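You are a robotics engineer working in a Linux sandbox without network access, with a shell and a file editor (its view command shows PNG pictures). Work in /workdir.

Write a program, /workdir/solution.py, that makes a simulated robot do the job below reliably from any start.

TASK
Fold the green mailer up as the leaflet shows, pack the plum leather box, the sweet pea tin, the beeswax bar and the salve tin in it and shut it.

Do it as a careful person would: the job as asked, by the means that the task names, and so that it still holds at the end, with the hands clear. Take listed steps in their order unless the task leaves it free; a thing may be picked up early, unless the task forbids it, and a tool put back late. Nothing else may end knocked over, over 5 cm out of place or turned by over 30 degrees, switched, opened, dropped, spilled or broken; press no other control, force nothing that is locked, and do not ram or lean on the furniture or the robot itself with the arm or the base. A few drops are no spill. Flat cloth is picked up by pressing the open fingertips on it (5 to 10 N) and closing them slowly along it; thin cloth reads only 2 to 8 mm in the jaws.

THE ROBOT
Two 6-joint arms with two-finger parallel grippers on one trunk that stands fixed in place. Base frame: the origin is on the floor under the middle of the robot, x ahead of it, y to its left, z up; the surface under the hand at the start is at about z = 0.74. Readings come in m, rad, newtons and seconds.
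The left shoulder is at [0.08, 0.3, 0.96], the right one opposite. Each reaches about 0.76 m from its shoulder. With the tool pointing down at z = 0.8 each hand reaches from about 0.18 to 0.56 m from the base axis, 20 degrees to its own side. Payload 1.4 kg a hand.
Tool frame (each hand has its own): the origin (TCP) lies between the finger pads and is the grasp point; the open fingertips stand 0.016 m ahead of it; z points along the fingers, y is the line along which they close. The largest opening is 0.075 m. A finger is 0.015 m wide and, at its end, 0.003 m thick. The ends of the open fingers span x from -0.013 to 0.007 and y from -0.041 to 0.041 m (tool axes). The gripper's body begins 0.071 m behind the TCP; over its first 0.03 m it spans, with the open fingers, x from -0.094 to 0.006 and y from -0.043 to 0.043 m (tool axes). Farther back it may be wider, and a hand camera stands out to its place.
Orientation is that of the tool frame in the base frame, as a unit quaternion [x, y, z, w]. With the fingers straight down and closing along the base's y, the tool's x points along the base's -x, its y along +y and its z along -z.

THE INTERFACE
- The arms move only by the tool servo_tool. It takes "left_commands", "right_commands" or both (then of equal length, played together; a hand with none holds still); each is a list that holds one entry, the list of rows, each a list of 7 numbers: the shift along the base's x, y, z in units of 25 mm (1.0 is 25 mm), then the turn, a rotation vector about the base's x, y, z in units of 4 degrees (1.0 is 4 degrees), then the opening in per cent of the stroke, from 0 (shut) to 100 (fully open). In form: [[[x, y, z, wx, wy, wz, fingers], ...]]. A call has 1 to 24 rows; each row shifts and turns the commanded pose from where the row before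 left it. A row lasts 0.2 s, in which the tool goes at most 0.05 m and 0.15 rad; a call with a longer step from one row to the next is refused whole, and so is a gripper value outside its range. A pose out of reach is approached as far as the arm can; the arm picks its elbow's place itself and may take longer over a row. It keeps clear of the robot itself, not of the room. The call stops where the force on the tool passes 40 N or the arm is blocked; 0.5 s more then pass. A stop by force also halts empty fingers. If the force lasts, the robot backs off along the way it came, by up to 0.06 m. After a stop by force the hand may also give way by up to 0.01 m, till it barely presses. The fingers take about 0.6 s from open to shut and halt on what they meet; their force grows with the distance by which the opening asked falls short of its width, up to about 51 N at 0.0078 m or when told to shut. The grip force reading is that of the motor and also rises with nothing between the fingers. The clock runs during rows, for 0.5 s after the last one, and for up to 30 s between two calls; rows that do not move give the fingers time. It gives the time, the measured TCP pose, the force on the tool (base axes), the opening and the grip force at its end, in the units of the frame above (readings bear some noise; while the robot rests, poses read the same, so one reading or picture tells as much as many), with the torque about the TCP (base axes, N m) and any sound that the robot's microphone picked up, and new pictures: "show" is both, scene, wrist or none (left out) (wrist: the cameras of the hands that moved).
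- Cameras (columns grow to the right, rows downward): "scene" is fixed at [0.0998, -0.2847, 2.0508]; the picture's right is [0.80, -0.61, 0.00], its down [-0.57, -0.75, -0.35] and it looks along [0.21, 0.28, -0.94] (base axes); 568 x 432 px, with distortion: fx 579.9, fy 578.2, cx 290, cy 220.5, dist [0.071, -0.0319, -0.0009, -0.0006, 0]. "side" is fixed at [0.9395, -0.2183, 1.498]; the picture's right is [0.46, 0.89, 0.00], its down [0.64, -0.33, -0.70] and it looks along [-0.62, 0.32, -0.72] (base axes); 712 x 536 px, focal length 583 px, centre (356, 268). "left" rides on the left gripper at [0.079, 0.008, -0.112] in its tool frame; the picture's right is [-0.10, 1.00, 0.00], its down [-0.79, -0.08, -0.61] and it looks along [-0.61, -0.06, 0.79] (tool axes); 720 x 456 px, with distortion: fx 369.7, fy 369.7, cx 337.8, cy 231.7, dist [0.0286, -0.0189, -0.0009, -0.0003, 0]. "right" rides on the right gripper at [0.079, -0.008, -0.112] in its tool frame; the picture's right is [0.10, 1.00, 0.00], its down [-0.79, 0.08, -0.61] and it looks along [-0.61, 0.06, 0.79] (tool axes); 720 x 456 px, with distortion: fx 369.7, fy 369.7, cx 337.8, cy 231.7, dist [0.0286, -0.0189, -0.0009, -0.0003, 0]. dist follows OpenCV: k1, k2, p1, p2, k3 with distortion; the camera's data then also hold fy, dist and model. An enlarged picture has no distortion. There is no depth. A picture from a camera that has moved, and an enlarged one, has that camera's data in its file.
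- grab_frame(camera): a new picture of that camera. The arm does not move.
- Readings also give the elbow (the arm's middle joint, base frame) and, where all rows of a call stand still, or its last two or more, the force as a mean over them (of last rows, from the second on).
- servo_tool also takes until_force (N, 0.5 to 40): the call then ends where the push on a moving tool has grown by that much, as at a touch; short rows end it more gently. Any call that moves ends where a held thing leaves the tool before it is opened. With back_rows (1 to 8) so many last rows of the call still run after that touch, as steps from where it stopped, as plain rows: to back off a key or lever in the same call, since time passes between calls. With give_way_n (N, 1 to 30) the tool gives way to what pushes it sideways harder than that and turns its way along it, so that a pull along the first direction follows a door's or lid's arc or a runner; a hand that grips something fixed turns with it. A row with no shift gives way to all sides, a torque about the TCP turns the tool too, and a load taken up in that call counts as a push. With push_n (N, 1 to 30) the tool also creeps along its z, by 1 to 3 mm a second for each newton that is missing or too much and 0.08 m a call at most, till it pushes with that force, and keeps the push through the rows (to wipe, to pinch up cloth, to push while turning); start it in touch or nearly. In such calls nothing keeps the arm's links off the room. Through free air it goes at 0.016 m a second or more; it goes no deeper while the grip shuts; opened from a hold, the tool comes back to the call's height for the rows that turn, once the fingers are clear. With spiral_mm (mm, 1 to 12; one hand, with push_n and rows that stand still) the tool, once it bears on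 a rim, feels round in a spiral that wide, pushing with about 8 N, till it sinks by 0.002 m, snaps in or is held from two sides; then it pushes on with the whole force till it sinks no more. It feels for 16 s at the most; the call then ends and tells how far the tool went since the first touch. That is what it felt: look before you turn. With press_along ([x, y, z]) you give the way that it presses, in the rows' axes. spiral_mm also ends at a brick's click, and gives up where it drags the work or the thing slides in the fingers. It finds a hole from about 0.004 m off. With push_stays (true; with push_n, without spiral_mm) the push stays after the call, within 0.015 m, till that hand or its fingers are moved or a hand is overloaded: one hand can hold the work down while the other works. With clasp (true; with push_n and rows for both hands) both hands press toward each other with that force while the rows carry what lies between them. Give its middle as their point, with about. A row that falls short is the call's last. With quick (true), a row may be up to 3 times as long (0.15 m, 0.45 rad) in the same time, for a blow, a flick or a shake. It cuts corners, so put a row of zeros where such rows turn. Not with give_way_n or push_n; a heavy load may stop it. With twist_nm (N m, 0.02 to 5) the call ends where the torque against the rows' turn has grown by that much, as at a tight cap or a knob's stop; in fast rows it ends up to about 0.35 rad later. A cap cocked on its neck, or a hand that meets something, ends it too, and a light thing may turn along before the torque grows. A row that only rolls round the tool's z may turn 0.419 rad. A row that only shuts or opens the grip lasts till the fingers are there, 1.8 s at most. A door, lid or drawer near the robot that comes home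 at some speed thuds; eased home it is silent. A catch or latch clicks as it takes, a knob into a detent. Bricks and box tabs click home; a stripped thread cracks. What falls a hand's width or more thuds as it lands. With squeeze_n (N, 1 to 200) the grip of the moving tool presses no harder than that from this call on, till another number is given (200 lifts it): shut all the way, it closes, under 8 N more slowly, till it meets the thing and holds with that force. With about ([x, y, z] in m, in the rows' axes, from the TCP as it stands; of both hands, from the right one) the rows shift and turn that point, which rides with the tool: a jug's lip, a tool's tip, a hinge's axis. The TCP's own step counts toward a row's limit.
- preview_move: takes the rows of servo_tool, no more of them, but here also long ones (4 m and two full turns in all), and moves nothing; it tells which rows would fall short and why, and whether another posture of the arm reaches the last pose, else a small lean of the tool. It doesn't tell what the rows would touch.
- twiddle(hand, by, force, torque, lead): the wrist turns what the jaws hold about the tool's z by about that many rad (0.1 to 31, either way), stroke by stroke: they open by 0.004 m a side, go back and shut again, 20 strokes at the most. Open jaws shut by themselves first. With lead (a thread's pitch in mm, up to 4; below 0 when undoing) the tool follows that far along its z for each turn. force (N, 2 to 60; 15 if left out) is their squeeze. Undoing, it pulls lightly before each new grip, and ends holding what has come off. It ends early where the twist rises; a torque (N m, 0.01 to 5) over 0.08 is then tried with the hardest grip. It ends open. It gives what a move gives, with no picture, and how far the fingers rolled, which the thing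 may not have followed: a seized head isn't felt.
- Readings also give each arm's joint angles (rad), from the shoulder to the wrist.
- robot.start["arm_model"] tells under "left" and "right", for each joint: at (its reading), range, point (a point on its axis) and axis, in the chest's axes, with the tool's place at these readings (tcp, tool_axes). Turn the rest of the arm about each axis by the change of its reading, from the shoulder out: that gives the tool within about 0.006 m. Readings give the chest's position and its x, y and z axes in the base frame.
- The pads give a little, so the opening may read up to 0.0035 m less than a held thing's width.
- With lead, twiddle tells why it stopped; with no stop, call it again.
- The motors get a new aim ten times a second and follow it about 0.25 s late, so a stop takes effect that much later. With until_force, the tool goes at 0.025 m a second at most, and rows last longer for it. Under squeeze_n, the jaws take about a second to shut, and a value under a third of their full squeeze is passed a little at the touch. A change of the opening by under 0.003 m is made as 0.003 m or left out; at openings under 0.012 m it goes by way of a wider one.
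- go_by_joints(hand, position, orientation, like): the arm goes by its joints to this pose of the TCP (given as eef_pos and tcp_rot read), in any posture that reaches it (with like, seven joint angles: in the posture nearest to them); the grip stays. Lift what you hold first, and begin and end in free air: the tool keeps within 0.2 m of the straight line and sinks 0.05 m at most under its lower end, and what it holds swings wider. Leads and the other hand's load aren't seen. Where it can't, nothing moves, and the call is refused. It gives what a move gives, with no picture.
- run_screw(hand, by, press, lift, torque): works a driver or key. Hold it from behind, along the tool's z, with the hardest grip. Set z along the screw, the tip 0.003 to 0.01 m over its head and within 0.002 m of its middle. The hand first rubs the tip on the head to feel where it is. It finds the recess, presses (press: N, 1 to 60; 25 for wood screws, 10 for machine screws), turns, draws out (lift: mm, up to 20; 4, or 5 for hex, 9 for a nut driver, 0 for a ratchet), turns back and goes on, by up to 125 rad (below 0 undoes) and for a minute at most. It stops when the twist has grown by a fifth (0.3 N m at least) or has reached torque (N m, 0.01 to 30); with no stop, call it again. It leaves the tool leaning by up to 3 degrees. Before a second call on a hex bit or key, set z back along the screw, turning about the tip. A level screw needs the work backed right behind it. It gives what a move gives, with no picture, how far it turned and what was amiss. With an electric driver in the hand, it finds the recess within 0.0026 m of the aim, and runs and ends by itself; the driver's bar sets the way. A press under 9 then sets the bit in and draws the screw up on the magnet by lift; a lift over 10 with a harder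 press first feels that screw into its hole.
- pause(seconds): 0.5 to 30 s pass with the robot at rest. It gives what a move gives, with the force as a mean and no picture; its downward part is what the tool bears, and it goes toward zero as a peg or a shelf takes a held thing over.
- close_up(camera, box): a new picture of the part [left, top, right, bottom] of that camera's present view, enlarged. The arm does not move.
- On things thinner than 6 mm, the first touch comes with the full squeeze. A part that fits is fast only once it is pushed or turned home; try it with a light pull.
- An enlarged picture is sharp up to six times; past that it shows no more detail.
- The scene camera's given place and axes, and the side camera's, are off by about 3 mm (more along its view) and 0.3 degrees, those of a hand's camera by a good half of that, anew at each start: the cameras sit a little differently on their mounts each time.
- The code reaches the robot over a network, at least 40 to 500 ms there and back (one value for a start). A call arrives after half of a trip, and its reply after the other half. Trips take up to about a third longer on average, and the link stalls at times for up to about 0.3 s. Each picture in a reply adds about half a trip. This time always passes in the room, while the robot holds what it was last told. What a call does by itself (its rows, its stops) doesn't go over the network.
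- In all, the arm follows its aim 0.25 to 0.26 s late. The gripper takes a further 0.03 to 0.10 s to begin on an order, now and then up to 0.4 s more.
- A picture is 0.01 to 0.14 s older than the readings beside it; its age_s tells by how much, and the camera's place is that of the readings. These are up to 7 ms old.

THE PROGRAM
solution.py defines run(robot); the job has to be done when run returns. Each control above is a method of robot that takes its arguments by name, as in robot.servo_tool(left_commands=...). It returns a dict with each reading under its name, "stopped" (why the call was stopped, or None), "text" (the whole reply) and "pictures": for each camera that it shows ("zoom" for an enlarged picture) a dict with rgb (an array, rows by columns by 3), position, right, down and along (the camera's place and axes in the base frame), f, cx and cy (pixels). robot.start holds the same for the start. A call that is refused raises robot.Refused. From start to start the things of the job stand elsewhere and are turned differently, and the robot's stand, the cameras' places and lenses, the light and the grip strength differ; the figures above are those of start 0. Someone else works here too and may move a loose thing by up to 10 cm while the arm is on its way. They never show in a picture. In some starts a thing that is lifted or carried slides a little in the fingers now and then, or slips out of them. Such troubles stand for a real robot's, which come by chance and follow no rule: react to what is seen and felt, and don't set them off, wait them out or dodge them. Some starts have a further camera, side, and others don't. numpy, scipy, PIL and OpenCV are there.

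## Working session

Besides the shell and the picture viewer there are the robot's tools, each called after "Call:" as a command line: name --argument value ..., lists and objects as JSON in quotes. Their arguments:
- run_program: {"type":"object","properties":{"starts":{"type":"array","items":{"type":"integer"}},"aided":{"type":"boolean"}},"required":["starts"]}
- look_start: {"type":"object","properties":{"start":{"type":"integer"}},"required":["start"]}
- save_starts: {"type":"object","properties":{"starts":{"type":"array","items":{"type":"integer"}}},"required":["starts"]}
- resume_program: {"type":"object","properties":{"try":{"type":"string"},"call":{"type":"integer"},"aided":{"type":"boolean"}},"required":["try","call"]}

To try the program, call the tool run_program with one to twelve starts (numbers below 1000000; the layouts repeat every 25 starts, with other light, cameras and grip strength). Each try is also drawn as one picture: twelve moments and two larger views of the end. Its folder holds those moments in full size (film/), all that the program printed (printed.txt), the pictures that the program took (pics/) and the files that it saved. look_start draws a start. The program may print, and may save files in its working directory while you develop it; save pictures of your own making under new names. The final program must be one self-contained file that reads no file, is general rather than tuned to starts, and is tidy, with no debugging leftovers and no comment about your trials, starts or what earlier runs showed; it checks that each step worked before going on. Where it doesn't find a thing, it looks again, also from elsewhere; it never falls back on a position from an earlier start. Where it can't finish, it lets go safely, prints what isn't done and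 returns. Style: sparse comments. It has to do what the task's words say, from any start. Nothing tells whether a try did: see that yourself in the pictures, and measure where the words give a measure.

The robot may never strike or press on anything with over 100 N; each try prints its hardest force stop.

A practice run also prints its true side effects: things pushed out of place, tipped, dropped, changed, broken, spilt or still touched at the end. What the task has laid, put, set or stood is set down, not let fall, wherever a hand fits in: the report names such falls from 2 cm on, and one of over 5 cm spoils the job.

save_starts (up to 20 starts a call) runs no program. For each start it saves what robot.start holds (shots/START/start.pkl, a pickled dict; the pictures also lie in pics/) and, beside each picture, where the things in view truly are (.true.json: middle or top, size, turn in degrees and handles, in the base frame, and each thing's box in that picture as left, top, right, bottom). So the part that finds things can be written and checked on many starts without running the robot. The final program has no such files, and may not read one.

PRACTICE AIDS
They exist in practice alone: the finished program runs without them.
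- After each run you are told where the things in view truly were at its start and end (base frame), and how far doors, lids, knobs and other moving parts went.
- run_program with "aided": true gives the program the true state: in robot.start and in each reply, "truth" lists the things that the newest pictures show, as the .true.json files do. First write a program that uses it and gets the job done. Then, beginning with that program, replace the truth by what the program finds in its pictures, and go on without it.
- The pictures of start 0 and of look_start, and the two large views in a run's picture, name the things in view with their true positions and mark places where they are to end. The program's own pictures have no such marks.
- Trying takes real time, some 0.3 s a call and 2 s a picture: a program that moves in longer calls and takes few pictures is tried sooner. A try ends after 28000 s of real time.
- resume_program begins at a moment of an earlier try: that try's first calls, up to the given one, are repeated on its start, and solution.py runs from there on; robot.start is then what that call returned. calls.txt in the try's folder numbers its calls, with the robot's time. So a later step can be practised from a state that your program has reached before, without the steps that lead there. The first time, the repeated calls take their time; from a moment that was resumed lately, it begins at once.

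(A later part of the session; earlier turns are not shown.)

```bash
cd /workdir && cat src/f_sight.py src/e_motion.py && cat t5.py | head -60
```

```text
class Sight(Rig):
    """Keeps the belief up to date from pictures."""

    def __init__(self, robot):
        super().__init__(robot)
        self.things, self.packed, self.cargo, self.fixed, self.tables, self.dropped = {}, {}, {}, {}, {}, set()
        self.home, self.edge, self.bounds, self.tries = None, None, mm(245, 275, 440, 355), Counter()

    def view(self, camera, picture):
        view = View(camera, picture, self.arms.get(camera))
        self.belief.aim(view)
        balls = [body(hand, arm.links + self.belief[hand + ' joints'], arm.gap, FINE) for hand, arm in self.arms.items()]
        view.hide([(apply(self.belief.trunk, X[0]), radii) for X, radii in balls], list(self.things.values()))
        view.balance(self.tables.get(camera, TABLE_COLOUR))
        self.tables[camera] = view.table
        return view

    def grab(self, camera):
        return self.view(camera, self.call('grab_frame', camera=camera)['pictures'][camera])

    def zoom(self, camera, points):
        """An enlarged view of these points by a fixed camera."""
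        whole = self.fixed[camera]
        uv, size = whole.project(points), np.array(whole.shape[::-1])
        half = np.clip((np.ptp(uv, axis=0) / size).max() + 0.06, 0.17, 1) * size / 2
        middle = np.clip((uv.min(0) + uv.max(0)) / 2, half, size - half)
        box = [int(v) for v in (*(middle - half), *(middle + half))]
        return self.view(camera, self.call('close_up', camera=camera, box=box)['pictures']['zoom'])

    def outline(self):
        return np.concatenate([apply(T, PANELS[name].spots[::6]) for name, T in self.belief.poses().items()])

    def look(self, cameras=None, folds=()):
        """Refit the mailer to new pictures, after a search over the angles of the folds named; returns the pictures and how many edges fit."""
        views = [self.grab(camera) if camera in HANDS else self.zoom(camera, self.outline())
                 for camera in cameras or (*self.fixed, *HANDS)]
        tally = self.belief.refit(views, folds)
        for name, T in self.packed.items():
            self.things[name] = self.belief.M @ T, ITEMS[name].half
        return views, sum(tally.values())

    def glance(self, hand):
        """Look from one hand, or with all cameras if that doesn't show the mailer as expected."""
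        saved = self.belief.x.copy(), self.belief.P.copy()
        if poor(self.look([hand])[1]):
            self.belief.x, self.belief.P = saved
            self.look()

    def review(self, fold=None, *loose):
        """Look at what a stroke has done to this fold and may have done to others."""
        self.belief.loosen('place', (0.002, 0.002, 0.015))
        for name in loose:
            self.belief.loosen(name, rad(4))
        self.look(folds=[fold] if fold else [])

    def zooms(self, middle, span):
        return (self.zoom(camera, middle + CORNERS * (*np.broadcast_to(span, 2), 0.01)) for camera in self.fixed)

    def sighting(self, name, view, around, span):
        """The likeness and the pose of what looks most like an item, away from the others."""
        taken = [box for other, box in self.things.items() if other != name]
        return max((ITEMS[name].locate(view, around, span, flipped, taken) for flipped in {False, name in self.dropped}), key=lambda found: found[0])

    def record(self, name, T):
        """Note where an item is; it counts as packed if it lies in the box and leaves room for the wings and the tuck."""
        self.things[name] = T, ITEMS[name].half
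        self.packed.pop(name, None)
        x, y, _ = apply(inv(self.belief.M) @ T, ITEMS[name].rim).T
        if self.belief.locked and x.min() > -0.062 and x.max() < 0.07 and np.abs(y).max() < 0.097:
            self.packed[name] = inv(self.belief.M) @ T

    def spot(self, name, views, around, span, least):
        """Note an item's place from the first of these views that shows it."""
        for view in views:
            score, T = self.sighting(name, view, around, span)
            log('   spot', name, view.camera, round(float(score), 2), self.item_error(name, T))
            if score > least:
                self.record(name, T)
                return True
        return False


FLEX, BACKLASH = mm(1.3, 1.3, 1.3, 9, 14, 10), mm(2.7, 0.7, 0, 2.2, 1.8, 1.8)
FRICTION, FRICTION_RISE = mm(6.3, 9.5, 1, 9, 9, 9), mm(1.5, 1.6, 3.5, 6, 9, 6)
WRIST_LAG = np.array([0, 0, 0, 0.8, 0.8, 0.8])


def loads(hand, q, push, contact=TIP):
    """Torque on each joint from the arm's weight and from the fingertips' push."""
    T, points, axes = joint_frames(hand, q)
    masses = ((1.4, points[1:3].mean(0), 2), (1.0, points[2:4].mean(0), 3), (0.45, points[4], 4), (0.9, apply(T, (-0.03, 0, -0.09)), 6))
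    weight = sum(9.81 * mass * np.cross(centre - points, axes)[:, 2] * (np.arange(6) < joints) for mass, centre, joints in masses)
    return weight - give(hand, q, push, contact) * STIFFNESS


def slack(load, way):
    """How far each link stands from where its motor reads."""
    return FLEX * load + BACKLASH * np.clip(4 * load - way * np.maximum(1 - np.abs(4 * load), 0), -1, 1)


class Aim:
    """A wanted true tool pose, with the jaws' opening and the force that the fingertips are to exert."""

    def __init__(self, T, gap=None, push=(0, 0, 0), rows=0.01):
        self.T, self.gap, self.push, self.rows = T, gap, np.array(push, float), rows


class Arm:
    """Turns wanted poses into commands that allow for the joints' offsets, friction and softness."""

    contact = TIP

    def __init__(self, hand, reading, belief):
        self.hand, self.belief = hand, belief
        self.read(reading)
        self.restart(STROKE)

    def read(self, reading):
        self.q = np.delete(reading[self.hand + '_joint angles'], 2)
        self.gap = reading[self.hand + '_finger_gap']
        self.force = np.array(reading[self.hand + '_ft_force'])

    def restart(self, gap):
        self.way, self.trim, self.push = np.zeros(6), np.zeros(6), np.zeros(3)
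        self.wanted, self.path = self.q, self.links
        self.sent, self.aim = joint_frames(self.hand, self.q)[0], Aim(self.T, gap)

    @property
    def links(self):
        return self.q + slack(loads(self.hand, self.q, self.push, self.contact), self.way)

    @property
    def T(self):
        return self.belief.tool(self.hand, self.links)

    def command(self, aim):
        """The joint angles that are wanted, and those to be asked for."""
        free = self.belief.joints(self.hand, aim.T)
        q = np.clip(free, Q_MIN + 0.02, Q_MAX - 0.02)
        if np.any(q != free):
            aim = Aim(self.belief.tool(self.hand, q), aim.gap, aim.push)
        moved, load = q - self.path, loads(self.hand, q, aim.push, self.contact)
        self.way = np.clip(self.way + moved / 0.002, -1, 1)
        self.trim = self.trim * np.exp(-np.abs(moved) / 0.03)
        self.path, self.wanted, self.aim, self.push = q, q - slack(load, self.way), aim, aim.push
        return q, self.wanted + self.way * (FRICTION + FRICTION_RISE * np.abs(load)) + self.trim + give(self.hand, q, aim.push, self.contact)

    def correct(self):
        """Lean on each joint that has stuck short of its place."""
        miss = self.wanted - self.q
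        off = np.abs(miss) > np.array([1.5, 1.5, 1.5, 3, 3, 8]) / 1000
        turned = off & (np.sign(miss) != self.way)
        self.trim = np.where(turned, 0, self.trim + off * np.clip(miss, -0.012, 0.012))
        self.way = np.where(off, np.sign(miss), self.way)

    def follow(self, aims):
        """The poses to ask for, with a lead for the wrist, which lags behind the other joints."""
        first = self.path
        path, asked = (np.array(part) for part in zip(*map(self.command, aims)))
        path = np.vstack([first, path, path[-1]])
        asked += WRIST_LAG * (path[2:] - path[:-2]) / 2
        return joint_frames(self.hand, np.clip(asked, Q_MIN + 0.01, Q_MAX - 0.01))[0]

    def rows_to(self, T, gap, n):
        rows, self.sent = [row(self.sent, T, gap, n)] * n, T
        return rows


def row(A, B, gap, parts=1):
    shift, turn = (B[:3, 3] - A[:3, 3]) / 0.025, deg(rotvec(B[:3, :3] @ A[:3, :3].T)) / 4
    return [float(v) for v in (*shift / parts, *turn / parts, np.clip(100 * gap / STROKE, 0, 100))]


def spread(last, path, step, turn):
    """One aim a row along a list of aims, at an even pace."""
    aims = [last]
    for aim in path:
        aims.append(Aim(aim.T, aims[-1].gap if aim.gap is None else aim.gap, aim.push, aim.rows))
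    lengths = [max(d / step, a / turn, np.linalg.norm(A.push - B.push) / 8, B.rows)
               for A, B in zip(aims, aims[1:]) for d, a in [distance(A.T, B.T)]]
    marks = np.r_[0, np.cumsum(lengths)]

    def at(share):
        k = min(np.searchsorted(marks, share * marks[-1] - 1e-9), len(lengths))
        A, B, t = aims[k - 1], aims[k], (share * marks[-1] - marks[k - 1]) / lengths[k - 1]
        return Aim(between(A.T, B.T, t), A.gap + t * (B.gap - A.gap), A.push + t * (B.push - A.push))

    return marks[-1], at


class Rig:
    def __init__(self, robot):
        self.robot, self.belief, self.clicks = robot, Belief(), 0
        self.arms = {hand: Arm(hand, robot.start, self.belief) for hand in HANDS}

    def call(self, control, **arguments):
        reply = getattr(self.robot, control)(**arguments)
        self.clicks += ''.join(re.findall('heard:.*', reply['text'])).count('click')
        if 'left_joint angles' in reply:
            for arm in self.arms.values():
                arm.read(reply)
        return reply

    def move(self, paths, step=0.025, turn=0.11, rest=0, carrying=False, **options):
        """Take the hands together along their lists of aims."""
        saved = {hand: dict(vars(arm)) for hand, arm in self.arms.items()}
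        paths = {hand: spread(self.arms[hand].aim, path, step, turn) for hand, path in paths.items()}
        count = int(np.ceil(max(length for length, _ in paths.values())))
        aims = {hand: [at(min(k / count, 1)) for k in range(1, count + rest + 2)] for hand, (_, at) in paths.items()}
        asked = {hand: self.arms[hand].follow(aims[hand]) for hand in paths}
        rows, sent, gaps = self.cut_up(asked, {hand: [aim.gap for aim in aims[hand]] for hand in paths})
        if not self.allowed(sent, saved):
            for hand, arm in self.arms.items():
                vars(arm).update(saved[hand])
            raise TooNear('the arms would come too near each other')
        done = 0
        while done < len(sent['left']):
            reply = self.call('servo_tool', **{hand + '_commands': [r[done:done + 24]] for hand, r in rows.items()}, **options)
            if not carrying and 'left the tool' in (reply['stopped'] or ''):
                done = min(done + int(re.search(r'\d+', reply['stopped'])[0]), len(sent['left']) - 1)
                self.resume(paths)
                for hand in paths:
                    self.arms[hand].sent = joint_frames(hand, self.arms[hand].q)[0]
                rows, sent, gaps = self.cut_up({hand: sent[hand][done:] for hand in paths}, {hand: gaps[hand][done:] for hand in paths})
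                done = 0
            elif reply['stopped'] or 'out of reach' in reply['text']:
                for hand in paths:
                    self.realign(hand)
                if reply['stopped']:
                    self.resume(paths)
                raise Stopped(f"a hand was held up ({reply['stopped'] or 'out of reach'})")
            else:
                done += 24

    def cut_up(self, asked, gaps):
        """Rows that are short enough, with the poses and openings that they lead to."""
        rows, sent, openings = {hand: [] for hand in asked}, {hand: [] for hand in HANDS}, {hand: [] for hand in asked}
        for k in range(max(map(len, asked.values()))):
            n = int(np.ceil(max(max(d / 0.049, a / 0.148, 1) for hand in asked for d, a in [distance(self.arms[hand].sent, asked[hand][k])])))
            for hand in asked:
                rows[hand] += self.arms[hand].rows_to(asked[hand][k], gaps[hand][k], n)
                openings[hand] += [gaps[hand][k]] * n
            for hand, arm in self.arms.items():
                sent[hand] += [arm.sent] * n
        return rows, {hand: np.array(poses) for hand, poses in sent.items()}, openings

    def allowed(self, sent, saved):
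        """Where the way is tight, ask the robot whether it would follow it."""
        balls = {hand: body(hand, solve_joints(hand, poses), self.arms[hand].aim.gap, COARSE) for hand, poses in sent.items()}
        room = apart(*balls.values())
        for X, radii in balls.values():
            room = np.minimum(room, stand_room(X, radii))
        tight = [k for k in np.argsort(room)[:8] if room[k] < 0.022]
        if not tight:
            return True
        rows = {}
        for hand, poses in sent.items():
            picked = [saved[hand]['sent'], *poses[sorted({*tight, *range(0, max(tight), len(poses) // 15 + 1)})]]
            rows[hand + '_commands'] = [[row(A, B, self.arms[hand].aim.gap) for A, B in zip(picked, picked[1:])]]
        return 'fall short' not in self.call('preview_move', **rows)['text']

    def realign(self, hand):
        """Make the place where a hand has stopped its commanded one."""
        arm = self.arms[hand]
        T = joint_frames(hand, arm.q)[0]
        with suppress(self.robot.Refused):
            self.call('go_by_joints', hand=hand, position=T[:3, 3].tolist(), orientation=Rot.from_matrix(T[:3, :3]).as_quat().tolist())
        arm.restart(arm.aim.gap)
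        arm.sent = T

    def resume(self, moved):
        """A stop also ends the press of the hand that stood still; let it press again."""
        for hand in set(HANDS) - set(moved):
            aim = self.arms[hand].aim
            self.realign(hand)
            if aim.push.any():
                self.move({hand: [Aim(aim.T, aim.gap, aim.push, 3)]})

    def settle(self, hands, within=0.002, tries=2):
        for _ in range(tries):
            late = [hand for hand in hands if distance(self.arms[hand].T, self.arms[hand].aim.T)[0] > within]
            if not late:
                return
            for hand in late:
                self.arms[hand].correct()
            self.move({hand: [self.arms[hand].aim] for hand in late})
exec(open('/workdir/vopt.py').read())
BIAS[:]=.005,-3
test(OLD,((0,50),))
BIAS[:]=.002,0
ST=((0,50),(22,68),(47,69))
PR=[(76,46,20,52,(1,3.5)),(84,46,8,62,(0,4)),(90,46,2,70,(0,7))]
A=dict(s1=lambda l:np.interp(l,(0,45),(40,46)),lower=list(LOWER),
  tuck=[(45,80,-2,2,2.4),(46,96,6,3.8,2.7),(47,110,12,4.6,2.8),(58,113,21,4.2,3),(71,113,32,4,3)],again=0,gain=.8,press=PR)
test(A,ST[:1],show=True,N=300); test(A,ST); test(A,ST,stop=1)
```

```bash
cd /workdir && cat src/d_view.py
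```

```text
TABLE_COLOUR = np.array([160, 140, 120.0])
TABLE_SPOTS = np.array(list(product(np.arange(0.3, 0.67, 0.01), np.arange(-0.33, 0.28, 0.01), [TABLE_Z])))
# A tone is lightness, redness and yellowness, against the table's colour.
TONE_AXES = np.float32([[1 / 3, 1, 0.5], [1 / 3, -1, 0.5], [1 / 3, 0, -1]])
CHEST = pose(p=(0, 0, 0.96))
CORNERS = np.array([[a, b, c] for a in (-1, 1) for b in (-1, 1) for c in (-1, 1)])


class View:
    """A picture with its camera, and its pixels sorted by colour."""

    def __init__(self, camera, picture, arm=None):
        axes = np.c_[picture['right'], picture['down'], picture['along']]
        self.camera, self.T = camera, pose(Rot.from_matrix(axes).as_matrix(), picture['position'])
        self.mount, self.q = (inv(joint_frames(camera, arm.q)[0]) @ self.T, arm.links) if arm else (self.T, None)
        self.f = np.array([picture['f'], picture.get('fy') or picture['f']])
        self.c = np.array([picture['cx'], picture['cy']]) - 0.5
        self.dist = np.zeros(5) if picture.get('dist') is None else np.array(picture['dist'], float)
        self.rgb = cv2.GaussianBlur(np.asarray(picture['rgb'], np.float32), (0, 0), 0.7)
        self.shape = self.rgb.shape[:2]
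        self.hidden = np.zeros(self.shape, np.uint8)

    def pixels(self, X):
        """Pixels of points given in the camera's frame."""
        z = np.maximum(X[..., 2], 0.004)
        x, y = X[..., 0] / z, X[..., 1] / z
        k1, k2, p1, p2, k3 = self.dist
        r2 = np.minimum(x * x + y * y, 1.8)
        g = 1 + r2 * (k1 + r2 * (k2 + r2 * k3))
        xy = np.stack([x * g + p1 * 2 * x * y + p2 * (r2 + 2 * x * x), y * g + p1 * (r2 + 2 * y * y) + p2 * 2 * x * y], -1)
        return xy * self.f + self.c

    def project(self, X):
        return self.pixels(apply(inv(self.T), X))

    def depth(self, X):
        return (X - self.T[:3, 3]) @ self.T[:3, 2]

    def sample(self, image, uv, outside=0):
        flat = np.ascontiguousarray(uv, np.float32).reshape(-1, 2)
        padded = np.resize(flat, (max(1, -(-len(flat) // 1000)), 1000, 2))
        got = cv2.remap(image, padded, None, cv2.INTER_LINEAR, borderMode=cv2.BORDER_CONSTANT, borderValue=outside)
        return got.reshape((-1,) + image.shape[2:])[:len(flat)].reshape(uv.shape[:-1] + image.shape[2:])

    def shows(self, uv, items=False):
        return self.sample(self.arms if items else self.hidden, uv, 1) == 0

    def hide(self, balls, boxes):
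        self.hidden[:] = 0
        if self.camera in HANDS:
            self.hidden[int(0.775 * self.shape[0]):] = 1
        for X, radii in balls:
            for uv, z, r in zip(self.project(X), self.depth(X), radii):
                if z > r + 0.03 and np.abs(uv).max() < 3000:
                    cv2.circle(self.hidden, tuple(np.round(uv).astype(int)), int(self.f[0] * (1.15 * r + 0.003) / z), 1, -1)
        for k, (T, half) in enumerate(STAND[:1] + boxes):
            X = apply(T, CORNERS * half)
            if self.depth(X).min() > 0.03:
                cv2.fillConvexPoly(self.hidden, cv2.convexHull(np.clip(self.project(X), -9e3, 9e3).astype(np.int32)), 1)
            if k == 0:
                self.arms = self.hidden.copy()

    def balance(self, table):
        """Take the colour cast out by the table's colour, or by the one given where too little of it is seen."""
        uv = self.project(TABLE_SPOTS)
        seen = self.sample(self.rgb, uv[self.shows(uv) & (self.depth(TABLE_SPOTS) > 0.05)])
        seen = seen[(seen[:, 0] + seen[:, 2] > 1.65 * seen[:, 1]) & (seen[:, 1] > 50)]
        self.table = np.median(seen, 0) if len(seen) > 120 else table
        colour = self.rgb / np.float32(self.table)
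        self.tone = np.log(colour + 0.12) @ TONE_AXES
        r, g, b = cv2.split(colour * np.float32(TABLE_COLOUR * self.table[1] / TABLE_COLOUR[1]))
        self.tint = g - np.maximum(r, b)
        self.green = self.tint / (np.max([r, g, b], 0) + 12)
        self.greenness = cv2.resize(np.clip(self.green / 0.04 - 1, -1, 1) * (self.hidden == 0), None, fx=0.5, fy=0.5, interpolation=cv2.INTER_AREA)

    def cover(self, poses):
        """The green less the other colours within the panels' outlines, in square metres at one metre."""
        inside = np.zeros(self.greenness.shape, np.uint8)
        for name, T in poses.items():
            X = apply(inv(self.T) @ T, PANELS[name].corners)
            X = X[X[:, 2] > 0.03]
            if len(X) > 2:
                corners = np.clip(self.pixels(X) - 0.5, -4e3, 4e3) * 8
                cv2.fillConvexPoly(inside, cv2.convexHull(corners.astype(np.int32)), 1, shift=4)
        return self.greenness[inside > 0].sum() * 4 / self.f.prod()

    def edges(self, poses, names):
        """For each panel: the points where its face should be seen to end, and the way out in the picture."""
        eye, found = self.T[:3, 3], []
        for name in names:
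            panel, T = PANELS[name], poses[name]
            spots = panel.spots + CARD * EZ * (apply(inv(T), eye)[2] > 0)
            X, out = apply(T, spots), panel.normals @ T[:3, :3].T
            sight = eye - X
            sight /= np.linalg.norm(sight, axis=1)[:, None]
            uv, scale = self.project(X), self.f[0] / np.maximum(self.depth(X), 0.01)
            along = np.cross(T[:3, 2], out)
            t = self.project(X + 0.001 * along) - uv
            n = np.c_[t[:, 1], -t[:, 0]] / (np.linalg.norm(t, axis=1)[:, None] + 1e-9)
            n *= np.where(((self.project(X + 0.001 * out) - uv) * n).sum(1) < 0, -1, 1)[:, None]
            ok = (self.depth(X) > 0.04) & self.shows(uv) & (np.abs(sight @ T[:3, 2]) * scale > 70)
            across = np.cross(along, sight)
            across *= (np.sign((across * out).sum(1)) / (np.linalg.norm(across, axis=1) + 1e-9))[:, None]
            rim = np.abs((across @ T[:3, 2])) * CARD * scale * ((sight * out).sum(1) > 0) * panel.cut
            found.append((name, spots[ok], X[ok], uv[ok], n[ok], across[ok] / scale[ok, None], rim[ok]))
        edges = []
        for name, spots, X, uv, n, pixel, rim in found:
            if len(X):
                front = first_hit(eye, np.r_[X - 2 * pixel, X + 2.5 * pixel], poses, name).reshape(2, -1)
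                ok = (front.min(0) > 0.998) & ((rim > 1.3) | (front[1] == np.inf))
                edges.append((name, spots[ok], uv[ok], n[ok]))
        return edges

    def green_ends(self, uv, n, reach):
        """How far along n the nearest end of the green lies; nan where there is none within reach."""
        most = int(reach.max())
        offsets = np.arange(-most - 3, most + 4)
        line = uv[:, None] + offsets[:, None] * n[:, None]
        green, tint, clear = self.sample(self.green, line), self.sample(self.tint, line), self.shows(line)
        drop = tint[:, 2:-4] - tint[:, 4:-2]
        before, after = np.maximum(green[:, :-6], green[:, 1:-5]), np.minimum(green[:, 4:-2], green[:, 5:-1])
        good = (before > 0.06) & (after < 0.45 * before) & clear[:, :-6] & clear[:, 6:] & (drop > 3)
        good[:, 1:-1] &= (drop[:, 1:-1] >= drop[:, :-2]) & (drop[:, 1:-1] > drop[:, 2:])
        good[:, [0, -1]] = False
        good &= np.abs(offsets[3:-3]) <= reach[:, None]
        k = np.clip(np.where(good, np.abs(offsets[3:-3]), 1e3).argmin(1), 1, 2 * most - 1)
        a, b, c = (drop[np.arange(len(k)), k + d] for d in (-1, 0, 1))
        return np.where(good.any(1), offsets[k + 3] + 0.5 * (a - c) / np.minimum(a - 2 * b + c, -1e-6), np.nan)


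def twists(axes, points):
    return np.c_[axes, np.cross(points, axes)]


def slides(axes):
    return np.c_[np.zeros((len(axes), 3)), axes]


def nudge(T, d):
    return T @ pose(rot(d[3:], 1), d[:3])


class Belief:
    """What is known of the joints' offsets, the cameras' places, the mailer's place and its fold angles."""

    def __init__(self):
        def mount(shift, turn):
            return [shift / 1000] * 3 + [rad(turn)] * 3

        parts = {'place': [0.015, 0.015, rad(3)], 'scene': mount(5, 0.3), 'side': mount(5, 0.3), 'trunk': mm(5, 3, 3, 3, 5, 25)}
        for hand in HANDS:
            parts.update({hand + ' joints': mm(20, 8, 10, 32, 30, 50), hand: mount(1.7, 0.2), hand + ' play': mount(0.6, 0.14)})
        parts.update({name: [rad(0.1)] for name in FOLDS})
        ends = np.cumsum([len(part) for part in parts.values()])
        self.at = {name: slice(end - len(part), end) for (name, part), end in zip(parts.items(), ends)}
        self.first = np.concatenate(list(parts.values()))
        self.x, self.P, self.locked = np.zeros(ends[-1]), np.diag(self.first ** 2), set()
        self['trunk'][:] = mm(0, 1, -3, 0, -24, 0)
        for hand in HANDS:
            self[hand + ' joints'][:] = mm(0, 10, -6, 0, 0, 0)

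    def __getitem__(self, name):
        return self.x[self.at[name]]

    def set(self, name, value, sigma):
        at = self.at[name]
        self.x[at], self.P[at], self.P[:, at] = value, 0, 0
        self.P[at, at] = np.diag(np.broadcast_to(np.square(sigma), at.stop - at.start))

    def loosen(self, name, sigma):
        at = self.at[name]
        self.P[at, at] += np.diag(np.broadcast_to(np.square(sigma), at.stop - at.start))

    def put(self, M, sigma):
        self.set('place', (*M[:2, 3], heading(M)), (sigma, sigma, 6 * sigma))

    def lock(self, names):
        for name in names:
            self.set(name, rad(90), rad(0.5))
            self.locked.add(name)

    def doubt(self, name):
        return np.sqrt(np.diag(self.P)[self.at[name]])

    @property
    def M(self):
        x, y, yaw = self['place']
        return pose(rot(EZ, yaw), (x, y, TABLE_Z))

    @property
    def angles(self):
        return {name: float(deg(self[name][0])) for name in FOLDS}

    def poses(self, changes=None):
        state = {'floor': self.M, **self.angles, **(changes or {})}
        return panel_poses(state['floor'], state)

    @property
    def trunk(self):
        return nudge(CHEST, self['trunk']) @ inv(CHEST)

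    def tool(self, hand, q):
        return self.trunk @ joint_frames(hand, q + self[hand + ' joints'])[0]

    def links(self, hand, T):
        return solve_joints(hand, inv(self.trunk) @ T)

    def joints(self, hand, T):
        return self.links(hand, T) - self[hand + ' joints']

    def aim(self, view):
        """Put the view's camera where it is believed to be; returns how each unknown moves the world in it."""
        camera, moves = view.camera, np.zeros((len(self.x), 6))
        if camera in HANDS:
            T, points, axes = joint_frames(camera, view.q + self[camera + ' joints'])
            view.T = nudge(self.trunk @ T @ view.mount, self[camera] + self[camera + ' play'])
            moves[self.at[camera + ' joints']] = -twists(axes @ self.trunk[:3, :3].T, apply(self.trunk, points))
            moves[self.at['trunk']] = -np.r_[slides(np.eye(3)), twists(np.eye(3), CHEST[:3, 3])]
        else:
            view.T = nudge(view.mount, self[camera])
        axes = view.T[:3, :3].T
        for name in (camera, camera + ' play'):
            if name in self.at:
                moves[self.at[name]] = -np.r_[slides(axes), twists(axes, view.T[:3, 3])]
        moves[self.at['place']] = np.r_[slides([EX, EY]), twists([EZ], self.M[:3, 3])]
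        return moves

    def rows(self, view, moves, poses, name, spots, n):
        X = apply(poses[name], spots)
        uv = view.project(X)
        slope = np.stack([((view.project(X + 1e-4 * e) - uv) * n).sum(1) / 1e-4 for e in np.eye(3)], 1)
        moves = moves.copy()
        for fold in PANELS[name].chain:
            T = poses[fold]
            moves[self.at[fold]] = twists([T[:3, :3] @ PANELS[fold].axis], apply(T, PANELS[fold].point))
        return np.c_[np.cross(X, slope), slope] @ moves.T, np.hypot(0.6, 0.0004 * np.linalg.norm(slope, axis=1))

    def fit(self, views, schedule=(1, 0.7, 0.5, 0.3, 0.17, 0.08, 0, 0)):
        """Fit all unknowns to the card's edges; returns for each panel how many were expected and found."""
        for hand in HANDS:
            self.set(hand + ' play', 0, self.first[self.at[hand + ' play']])
        prior, root = self.x.copy(), np.linalg.cholesky(self.P + 1e-14 * np.eye(len(self.x)))
        H, u = np.eye(len(prior)), np.zeros(len(prior))
        for share in schedule:
            poses, parts, tally = self.poses(), [], {name: np.zeros(2) for name in PANELS}
            for view in views:
                moves = self.aim(view)
                for name, spots, uv, n in view.edges(poses, PANELS):
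                    if len(spots):
                        J, noise = self.rows(view, moves, poses, name, spots, n)
                        J = J @ root
                        reach = np.clip(2.5 * share * np.linalg.norm(J, axis=1), 2 + 2 * noise, 55)
                        off = view.green_ends(uv, n, reach)
                        ok = np.isfinite(off)
                        tally[name] += len(ok), (np.abs(off[ok]) < 2.5 * noise[ok]).sum()
                        parts.append((J[ok], off[ok], np.maximum(noise, reach / 5)[ok]))
            if not parts:
                break
            J, off, scale = (np.concatenate(part) for part in zip(*parts))
            step = np.zeros(len(u))
            for _ in range(6):
                w = 0.25 / (scale ** 2 + (off - J @ step) ** 2)
                H = J.T @ (w[:, None] * J) + np.eye(len(u))
                step = np.linalg.solve(H, J.T @ (w * off) - u)
            u += step
            self.x = prior + root @ u
        self.P = root @ np.linalg.solve(H, root.T)
        for view in views:
            self.aim(view)
        return tally

    def probes(self, view):
        """Points that should look green (+1) and points round them that should not (-1), in the mailer's frame."""
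        poses = self.poses()
        inner = [apply(poses[name], (panel.spots - 0.008 * panel.normals)[::4]) for name, panel in PANELS.items() if 'top' not in name]
        outer = [apply(poses[name], (panel.spots + 0.012 * panel.normals)[::3]) for name, panel in PANELS.items()]
        inner, outer = np.concatenate(inner), np.concatenate(outer)
        outer = outer[first_hit(view.T[:3, 3], outer, poses) == np.inf]
        weights = np.r_[np.full(len(inner), 1 / len(inner)), np.full(len(outer), -1 / max(len(outer), 1))]
        return apply(inv(self.M), np.r_[inner, outer]), weights

    def search(self, views, span, turn):
        """Move the mailer to where its shape covers the green best; returns how well, from -1 to 1."""
        for step in (0.016, 0.004):
            shifts = np.arange(-span, span + 1e-6, step)
            shifts = np.stack(np.meshgrid(shifts, shifts, [0]), -1).reshape(-1, 1, 3)
            turns = steps(-turn, turn, 5 * step)
            score, seen = np.zeros((2, len(turns), len(shifts)))
            for view in views:
                X, weights = self.probes(view)
                for k, angle in enumerate(turns):
                    uv = view.project(apply(self.M @ pose(rot(EZ, angle)), X) + shifts)
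                    score[k] += view.sample(view.greenness, uv / 2) @ weights
                    seen[k] += view.shows(uv) @ np.abs(weights)
            k, best = np.unravel_index((score / np.sqrt(seen + 0.3)).argmax(), score.shape)
            self.x[self.at['place']] += (*shifts[best, 0, :2], turns[k])
            span, turn = step, 5 * step
        self.set('place', self['place'].copy(), (0.005, 0.005, 0.025))
        return score[k, best] / (seen[k, best] + 0.1)

    def support(self, views, changes):
        """How well the pictures bear these fold angles out, by outline and by edges."""
        names = [name for name, panel in PANELS.items() if set(changes) & set(panel.chain)]
        poses, score = self.poses(changes), 0
        for view in views:
            score += view.cover(poses) * max(view.depth(self.M[:3, 3]), 0.15) ** 2 / 3e-5
            edges = view.edges(poses, names)
            if sum(len(edge[1]) for edge in edges):
                X = np.concatenate([apply(poses[name], spots) for name, spots, _, _ in edges])
                uv, n = (np.concatenate([edge[k] for edge in edges]) for k in (2, 3))
                reach = 2 + 0.0025 * view.f[0] / view.depth(X)
                off = np.nan_to_num(view.green_ends(uv, n, reach), nan=99)
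                score += (np.maximum(1 - (off / reach) ** 2, 0) - 0.3).sum()
        return score

    def scan(self, views, fold):
        """Set a fold to the angle that the pictures bear out best."""
        now, doubt = deg(self[fold][0]), max(deg(self.doubt(fold)[0]), 2)

        def best(angles):
            return max(angles, key=lambda angle: self.support(views, {fold: angle}) - 2.5 * np.log1p(((angle - now) / doubt) ** 2 / 2))

        most = 90 if fold == 'lid' else 130
        rough = best([min(now, most), *steps(max(now - 70, -30), min(now + max(50, 4 * doubt), most), 4)])
        self.set(fold, rad(best(rough + np.arange(-3, 4))), rad(min(doubt, 3)))

    def refit(self, views, folds=()):
        """Fit, with a search for these folds' angles and for whatever is not seen where it should be."""
        for name in set(FOLDS) - self.locked:
            self.loosen(name, rad(np.clip(abs(self.angles[name]) / 8, 0.3, 2)))
        self.loosen('place', (0.001, 0.001, 0.005))
        for fold in FOLDS:
            if fold in folds or len(views) > 1 and self.doubt(fold) > rad(12):
                self.scan(views, fold)
        x, P, fits = self.x.copy(), self.P.copy(), []
        for span in (0.016, 0.128, None):
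            tally = self.fit(views)
            fits.append((sum(tally.values())[1] - 6 * len(fits), self.x.copy(), self.P, tally))
            lost = [name for name in FOLDS if name not in self.locked and poor(sum(tally[other] for other in FOLDS if name in PANELS[other].chain))]
            astray = poor(sum(count for name, count in tally.items() if abs(sum(self.angles[fold] for fold in PANELS[name].chain)) < 4))
            if not span or len(views) < 2 or not astray and (span > 0.1 or not lost):
                break
            self.P = P.copy()
            if astray:
                self.x = x.copy()
                for view in views:
                    self.aim(view)
                self.search(views, span, 4 * span)
            for fold in lost:
                self.scan(views, fold)
        _, self.x, self.P, tally = max(fits, key=itemgetter(0))
        self['lid'][:] = min(self['lid'][0], rad(92))
        for view in views:
            self.aim(view)
        return tally


def poor(count):
    return count[1] < 0.55 * count[0] - 2
```

```bash
cd /workdir && cat vsim.py vopt.py; cat sh1.py rl.py pp.py
```

```text
"""Vectorised planar model of one hand, the lid and the tuck."""
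exec(open('/workdir/dry.py').read().replace("__name__=='__main__'","0"))
def dot(a,b): return a.real*b.real+a.imag*b.imag
class Worlds:
    def __init__(s,hand,belief,M,q,gap,ang,top,P):
        """P: dict of arrays (N,): mu, pad, mc, ka, kb, dx, dz, creep, ff(N,6), band"""
        s.hand,s.belief,s.P=hand,belief,P; s.N=N=len(P['mu']); s.off=inv(M)
        s.x=np.tile(np.r_[q,0,0,gap],(N,1)); s.x[:,6:8]=rad(np.asarray(ang,float)); s.top=np.broadcast_to(np.asarray(top,float),(N,2)).copy()
        s.qc=s.x[:,:6].copy(); s.gap=np.full(N,gap); s.last=np.zeros((N,9)); s.f0=np.zeros((N,9)); s.mem=np.zeros((12,N)); s.slack=np.zeros(6); s.was=np.zeros((12,N)); s.at0=np.zeros((12,N))
        s.k=np.c_[P['ka']*.195,P['kb']*.184]; s.Fmin=np.zeros(N); s.Fmax=np.zeros(N); s.rim=np.zeros(N)
    def tool(s): return s.off@s.belief.tool(s.hand,s.x[:,:6]+s.slack)
    def solve(s,qc,gap,dt):
        P,N,x0=s.P,s.N,s.x
        T,points,axes=joint_frames(s.hand,x0[:,:6]); Tt=s.tool(); B=Tt[0]@inv(T[0])
        points=points@B[:3,:3].T+B[:3,3]; axes=axes@B[:3,:3].T
        fr=np.c_[(FRICTION+FRICTION_RISE*np.abs(loads(s.hand,x0[0,:6],np.zeros(3))))*STIFFNESS*P['ff'],P['band'][:,None]*s.k,np.full(N,.001)]
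        low=-.006*np.clip(Tt[:,2,0]/.1,-1,1); front=-np.sign(Tt[0,0,1]); F=[]
        for j in (front,-front):
            ends=[]
            for z in (.016,-.06):
                p=np.einsum('nij,nj->ni',Tt[:,:3],np.c_[low,j*x0[:,8]/2,np.full(N,z),np.ones(N)]); J=np.cross(axes,p[:,None]-points)
                ends.append((p[:,0]+P['dx']+1j*(p[:,2]+P['dz']),np.c_[J[...,0]+1j*J[...,2],np.zeros((N,2)),j*(Tt[:,0,1]+1j*Tt[:,2,1])/2]))
            F.append(ends)
        Z=np.zeros((N,9),complex); one=np.ones(N); wall=[(one*complex(-.0668,.0677),Z),(one*complex(-.0668,0),Z)]; H=one*complex(.0653,.0691)
        d=s.last*.7; kf=fr/.0004; mem=s.mem*np.exp(-dt*P['creep']); I=np.arange(9)
        for it in range(14):
            x=x0+d; L=x[:,6]+.017; E=H+.1293j*np.exp(1j*L); Q=E+.0601j*np.exp(1j*(L+x[:,7]))
            JE=Z.copy(); JE[:,6]=1j*(E-H); JQ=Z.copy(); JQ[:,6]=1j*(Q-H); JQ[:,7]=1j*(Q-E)
            lid,tuck=[(H,Z),(E,JE)],[(E,JE),(Q,JQ)]
            f,r=[[(p+np.einsum('ni,ni->n',J,d),J) for p,J in ends] for ends in F]
            u=(f[1][0]-f[0][0])/.076; fb=[(f[0][0]+u*(.0015+.0015j),f[0][1]),(f[1][0]+u*.009j,f[1][1])]
            diag=np.zeros((N,9)); g=np.zeros((N,9))
            g[:,:6]=STIFFNESS*(qc-x[:,:6]); diag[:,:6]=STIFFNESS; g[:,8]=2e4*(gap-x[:,8]); diag[:,8]=2e4
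            a=deg(x[:,6:8]); top=np.maximum(s.top,a); rest=.58*(top-12); y=s.k*(.75+top/400)*.87
            g[:,6:8]-=y*(a-rest)/(top-rest); diag[:,6:8]+=np.where(a<s.top,y/(top-rest)*57.3,.03)
            g[:,6]+=P['grav']*np.sin(L)
            tr=s.f0+kf*d; ff=np.clip(tr,-fr,fr); g-=ff; diag+=np.where(tr==ff,kf,kf*fr/np.abs(tr+1e-12)*.5)
            over=x[:,6]-rad(90); g[:,6]-=50*np.maximum(over,0); diag[:,6]+=50*(over>0)
            over=x[:,7]-rad(P['stop']); g[:,7]-=12*np.maximum(over,0); diag[:,7]+=12*(over>0)
            K=np.zeros((N,9,9)); K[:,I,I]=diag; new=np.zeros_like(mem); s.Nf=np.zeros_like(mem); s.at=np.zeros_like(mem); net=np.zeros(N,complex)
            n1,n2=-np.exp(1j*L)*-1,np.exp(1j*(L+x[:,7])); c=.0014
            lo,to=[(H+c*n1,Z),(E+c*n1,JE)],[(E+c*n2,JE),(Q+c*n2+c*1j*n2,JQ)]
            tests=[(f[0],to,'mu',-1,-1),(r[0],lo,'mu',-1,-1),(f[0],lo,'mu',-1,-1),(r[0],to,'mu',-1,-1),(to[0],f,'pad',1,-1),(lo[1],r,'pad',1,1),(to[1],f,'pad',1,-1),
                   (tuck[1],wall,'mc',0,0),(wall[0],tuck,'mc',0,0),(wall[0],fb,'mc',1,0),(fb[0],wall,'mc',-1,0)]
            geo=[]
            for (p,Jp),((A,Ja),(b,Jb)),mu,sg,side in tests:
                e=b-A; t=dot(p-A,e)/dot(e,e)
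                if side: n=side*1j*e/np.abs(e); pen=-dot(p-A,n); pen=np.where((t>=0)&(t<=1)&(pen<.005),pen,-1)
                else: t=np.clip(t,0,1); v=p-A-t*e; n=v/np.abs(v); pen=.0029-np.abs(v)
                geo.append([e,t,n,pen])
            geo[6][3]=np.where(dot(geo[0][0],geo[6][0])<0,geo[6][3],-1); a,b=geo[0][3],geo[6][3]; both=(a>0)&(b>0); geo[0][3]=np.where(both&(a>b),-1,a); geo[6][3]=np.where(both&(a<=b),-1,b)
            for key,(((p,Jp),((A,Ja),(b,Jb)),mu,sg,side),(e,t,nn,pen)) in enumerate(zip(tests,geo)):
                w=np.nonzero(pen>-.0003)[0]
                if len(w):
                    pen,t,n=pen[w],t[w,None],nn[w]; J=(Jp[w]-Ja[w]-t*(Jb[w]-Ja[w]))/n[:,None]; Jn,Jt=J.real,J.imag
                    Nf=np.maximum(pen,0)*P['kc']; du=np.einsum('ni,ni->n',Jt,d[w]); du=np.where((s.was[key,w]>0)&(side!=0),-side*(t[:,0]*np.abs(e[w])-s.at0[key,w]),du); tr=mem[key,w]+3000*du; lim=P[mu][w]*Nf; ft=np.clip(tr,-lim,lim); new[key,w]=ft
                    ct=np.where(ft==tr,3000,3000*np.abs(ft/(tr+1e-12)))
                    g[w]+=Nf[:,None]*Jn-ft[:,None]*Jt
                    K[w]+=np.where(pen>0,P['kc'],400)[:,None,None]*Jn[:,:,None]*Jn[:,None]+ct[:,None,None]*Jt[:,:,None]*Jt[:,None]
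                    s.Nf[key,w]=Nf; s.at[key,w]=t[:,0]*np.abs(e[w]); net[w]+=sg*n*(Nf-1j*ft)
            e=np.linalg.solve(K,g[...,None])[...,0]; big=np.abs(e).max(1); d=d+e*np.minimum(1,.003/(big+1e-12))[:,None]
            if np.quantile(big,.9)<4e-5: break
        s.was,s.at0=s.Nf,s.at; s.x=x0+d; s.last=d; s.mem=new; s.f0=ff; s.top=np.maximum(s.top,deg(s.x[:,6:8])); s.Q=Q; s.net=net; s.ftip=f[0][0]; s.rtip=r[0][0]
        s.Fmin=np.minimum(s.Fmin,net.real-.3*net.imag); s.Fmax=np.maximum(s.Fmax,net.real+.3*net.imag)
    def go(s,qc,gap,dt=.2):
        qc=np.broadcast_to(qc,(s.N,6)); n=max(1,int(np.ceil(max(np.median(np.abs(qc-s.qc).max(1))/.006,np.median(np.abs(gap-s.gap))/.003))))
        for k in range(1,n+1): s.solve(s.qc+(qc-s.qc)*k/n,s.gap+(gap-s.gap)*k/n,dt/n)
        s.qc,s.gap=qc,gap+0*s.gap
    def dwell(s,t=1.2):
        for _ in range(3): s.solve(s.qc,s.gap,t/3)
def prior(N,rng):
    return dict(mu=rng.uniform(.15,1.,N),pad=rng.uniform(.3,1.5,N),mc=rng.uniform(.3,.6,N),ka=rng.uniform(.6,1.5,N),kb=rng.uniform(.8,1.4,N),dx=rng.normal(0,.0025,N),dz=rng.normal(0,.0025,N),
                creep=rng.choice([0,0,1,4],N),ff=rng.uniform(.8,1.2,(N,6)),band=rng.uniform(.08,.15,N),grav=.02,kc=8000,stop=np.full(N,170.))
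exec(open('/workdir/vsim.py').read())
np.set_printoptions(suppress=True,precision=1,linewidth=220)
W0=ck('050_start211/ck_27.pkl'); HAND='right'; M=W0.belief.M; BEL=W0.belief
BIAS=[0,0]
def prior2(N,seed,stop=.0):
    rng=np.random.default_rng(seed); P=prior(N,rng)
    P.update(mu=rng.uniform(.35,1.1,N),pad=rng.uniform(.6,1.4,N),ka=rng.uniform(.8,1.55,N),kb=rng.uniform(.9,1.4,N),dx=rng.normal(BIAS[0],.003,N),dz=rng.normal(-.0005,.003,N),ff=rng.uniform(.6,1.4,(N,6)))
    P['a0']=rng.normal((-.7+BIAS[1],0),(1.5,3),(N,2)); P['mu']=np.where(rng.random(N)<.6,rng.uniform(.3,.5,N),rng.uniform(.5,1,N)); P['ka']=rng.uniform(.85,1.45,N); P['kb']=rng.uniform(.9,1.35,N)
    P['stop']=np.where(rng.random(N)<stop,rng.uniform(112,117,N),170.); return P
class Ctl:
    def __init__(s,aim,state,P):
        q=BEL.joints(HAND,aim.T); lid,tuck=state; s.aim=aim
        ang=np.array(state)+P['a0']*((1 if lid<5 else .6),1); s.W=Worlds(HAND,BEL,M,q,aim.gap,ang,np.c_[(ang[:,0]-2)/.58+12,ang[:,1]/.58+14],P); N=s.W.N
        s.path=np.tile(q,(N,1)); s.way=np.zeros((N,6)); s.lead=np.zeros((N,3)); s.t=0; s.log=[]
    def move(s,path,step,turn,lead=None,rest=0):
        l,at=spread(s.aim,path,step,turn); n=int(np.ceil(l)); l0=s.lead; l1=l0 if lead is None else lead+0*l0
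        for k in range(1,n+rest+1):
            u=min(k/n,1); a=at(u); T=np.tile(a.T,(s.W.N,1,1)); T[:,:3,3]+=l0+(l1-l0)*u
            q=BEL.joints(HAND,T); s.way=np.clip(s.way+(q-s.path)/.002,-1,1); s.path=q
            s.W.go(q+s.way*(FRICTION+FRICTION_RISE*np.abs(loads(HAND,q[0],a.push)))+give(HAND,q[0],a.push),a.gap)
        s.W.dwell(); s.aim,s.lead=a,l1; s.t+=.2*(n+rest)+1
    def miss(s): return s.aim.T[:3,3]-BEL.tool(HAND,s.W.x[:,:6])[:,:3,3]
    def note(s,tag):
        W=s.W; q=lambda v:np.quantile(v,(.05,.5,.95)).round().astype(int)
        s.log.append(f"{tag}: lid{q(deg(W.x[:,6]))} tuck{q(deg(W.x[:,7]))} s1{q(W.at[0][W.Nf[0]>0]*1000) if (W.Nf[0]>0).any() else ''} past {np.mean(W.Nf[6]>.1):.2f} rear {np.mean(W.Nf[1]>.1):.2f} rim {np.mean(W.Nf[7:9].sum(0)>.1):.2f} fw {np.mean(W.Nf[9:11].sum(0)>.1):.2f} Fx{q(W.net.real)} Fz{q(W.net.imag)} miss{q(s.miss()[:,0]*1000)}{q(s.miss()[:,2]*1000)} g{s.aim.gap*1000:.0f}")
def aim_of(middle,across,gap,push,roll=10):
    return Aim(M@by_tip(rot(across,rad(roll))@facing(np.cross(EY,across),-EY),middle+mm(0,20,0),TIP+(.006,0,0)),gap,M[:3,:3]@push)
def frames(lid,tuck): return panel_poses(np.eye(4),{'back':90,'lid':lid,'tuck':tuck})
def wedge(lid,tuck,lean,s1,push,extra=0,slope=25):
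    high=np.interp(lid,(0,44),(1,0)); f=frames(lid,tuck); across=rot(EY,-rad(lean+high*slope))@EX
    tip,normal=apply(f['tuck'],(LID_END+s1/1000)*EX),f['lid'][:3,2]
    gap=min(max((f['lid'][:3,3]-tip)@normal/(across@normal),.03)+.04*high+extra/1000,.073)
    return aim_of(tip+gap/2*across,across,gap,(push[0],0,-push[1]),np.interp(lid,(0,50),(25,10)))
def onlid(lid,s2,lean,gap,push):
    across=rot(EY,-rad(lean))@EX; tip=apply(frames(lid,90)['lid'],(LID_END-s2/1000)*EX)
    return aim_of(tip-gap/2000*across,across,gap/1000,(push[0],0,-push[1]))
def stroke(D,state,P):
    lid0,tuck0=state; s1=D['s1'](lid0) if callable(D['s1']) else D['s1']
    keys=[k for k in D['lower'] if k[0]>lid0+5]; nl=len(keys); keys+=D['tuck']
    aims=[wedge(lid0,tuck0,keys[0][2],s1,(0,1))]+[wedge(a,b,lean,s1,(fx,fz),*e) for a,b,lean,fx,fz,*e in keys]
    c=Ctl(Aim(shifted(aims[0].T,.02*EZ),aims[0].gap),state,P)
    c.move(aims[:nl+2],.008,.06); c.note('lowered'); lead=np.zeros((c.W.N,3))
    for k,aim in enumerate(aims[nl+2:]+aims[-1:]*D['again']):
        c.move([aim],.006,.05,lead); lead=np.clip(lead+D['gain']*c.miss(),-.02,.02); c.note(k)
    c.past=np.mean(c.W.Nf[6]>.1); c.depth=.0677-c.W.Q.imag; c.inside=c.W.Q.real+.0668
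    for k,r in enumerate(D['press']):
        c.move([onlid(*r)],.008,.06,lead*D.get('keep',(0,0,0,0))[k]); c.note(f'p{k}')
    W=c.W; c.ok=(W.Q.real>-.0668)&(W.Q.imag<.06)&(W.x[:,6]>rad(74))
    return c
def test(D,states=((0,50),(20,68),(45,70),(54,48)),N=160,stop=0,show=False,seed=0):
    out=[]
    for st in states:
        c=stroke(D,st,prior2(N,seed,stop)); W=c.W
        if show: print(st); print('\n'.join(c.log))
        out.append(f"{st} ok {c.ok.mean():.2f} top{np.quantile(W.top[:,1],.9):.0f} past{c.past:.2f} F{np.quantile(W.Fmin,.1):.1f}/{np.quantile(W.Fmax,.9):.1f}")
    print(' | '.join(out),flush=True)
OLD=dict(s1=48,lower=list(LOWER),tuck=list(TUCK_IN),again=1,gain=.8,press=[(72,40,14,70,(0,3.5)),(82,40,8,70,(0,3.5))])
import re,sys
for run in sys.argv[1:]:
    on=False; row=''
    for l in open(f'runs/{run}/log.txt'):
        if l.startswith('STEP'):
            on='shut the lid' in l or 'press the lid' in l and ' 1 place' in l
            if on: print(run[-3:],l[5:24].strip())
            row=''
        elif on:
            m=re.match(r'\d+ \d+s ([lr]) (\[.*?\]) e(\[.*?\]) F(\[.*?\]) g(\d+)',l)
            if m: row=f"{m[1]} {m[2]} e{m[3]} g{m[5]}".replace(', ',',')
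            if 'MID' in l or 'LOOK' in l:
                g=lambda k:(re.search(rf' {k}:(-?\d+\??)',l) or [0,'0'])[1]
                dM=re.search(r'dM (\[.*?\]) (\S+) (tilt\S+)?',l)
                s=f"lid {g('lid')} tuck {g('tuck')} w {g('Lwing')}/{g('Rwing')} dM {dM[1].replace(' ','')} {dM[2]} {dM[3] or ''}"
                if 'MID' in l: print('    ',row.ljust(36),s,end=' ')
                else: last=s
            if 'force' in l: print(re.search(r'\[.*?\]',l)[0].replace('  ',' '))
from dry import *
def picture_files(run):
    P=[p for p in sorted(glob.glob(f'runs/{run}/pics/*.png'),key=lambda p:int(p.split('/')[-1].split('_')[0])) if '/000_' not in p]
    C=[int(l.split()[0]) for l in open(f'runs/{run}/calls.txt') if l[0].isdigit() and l.split()[-1] in('close_up','grab_frame')][-len(P):]
    return dict(zip(C,P))
def at_call(run,k,n):
    w=ck(f'{run}/ck_{k:02d}.pkl')
    for d in pickle.load(open(f'runs/{run}/data.pkl','rb')):
        if d['n']<=n: a=w.arms[d['h']]; a.q=d['q']; a.way=d['way']; a.push=d['push']; a.gap=d['rows'][-1][6]*.00075
    return w
def views_of(w,run,calls):
    F=picture_files(run); V=[]
    for n in calls:
        p=load(F[n]); c=F[n].split('_')[-1][:-4]
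        V.append(w.view(c if c in HANDS else 'scene' if p['position'][2]>1.8 else 'side',p))
    return V
def angs(w): return ' '.join(f'{SHORT(k)}:{v:.0f}' for k,v in w.belief.angles.items() if abs(v)>1.5)
"""pp.py RUN COLS W call... : montage of the pictures that these calls took"""
import sys,glob,subprocess
run=sys.argv[1]; P=[p for p in sorted(glob.glob(f'runs/{run}/pics/*.png'),key=lambda p:int(p.split('/')[-1].split('_')[0])) if '/000_' not in p]
C=[int(l.split()[0]) for l in open(f'runs/{run}/calls.txt') if l[0].isdigit() and l.split()[-1] in('close_up','grab_frame')]
C=C[-len(P):]
F=[P[C.index(int(n))] for n in sys.argv[4:]]; print(len(C),len(P),F)
subprocess.run(['python3','mont.py',*sys.argv[2:4],*F])
```

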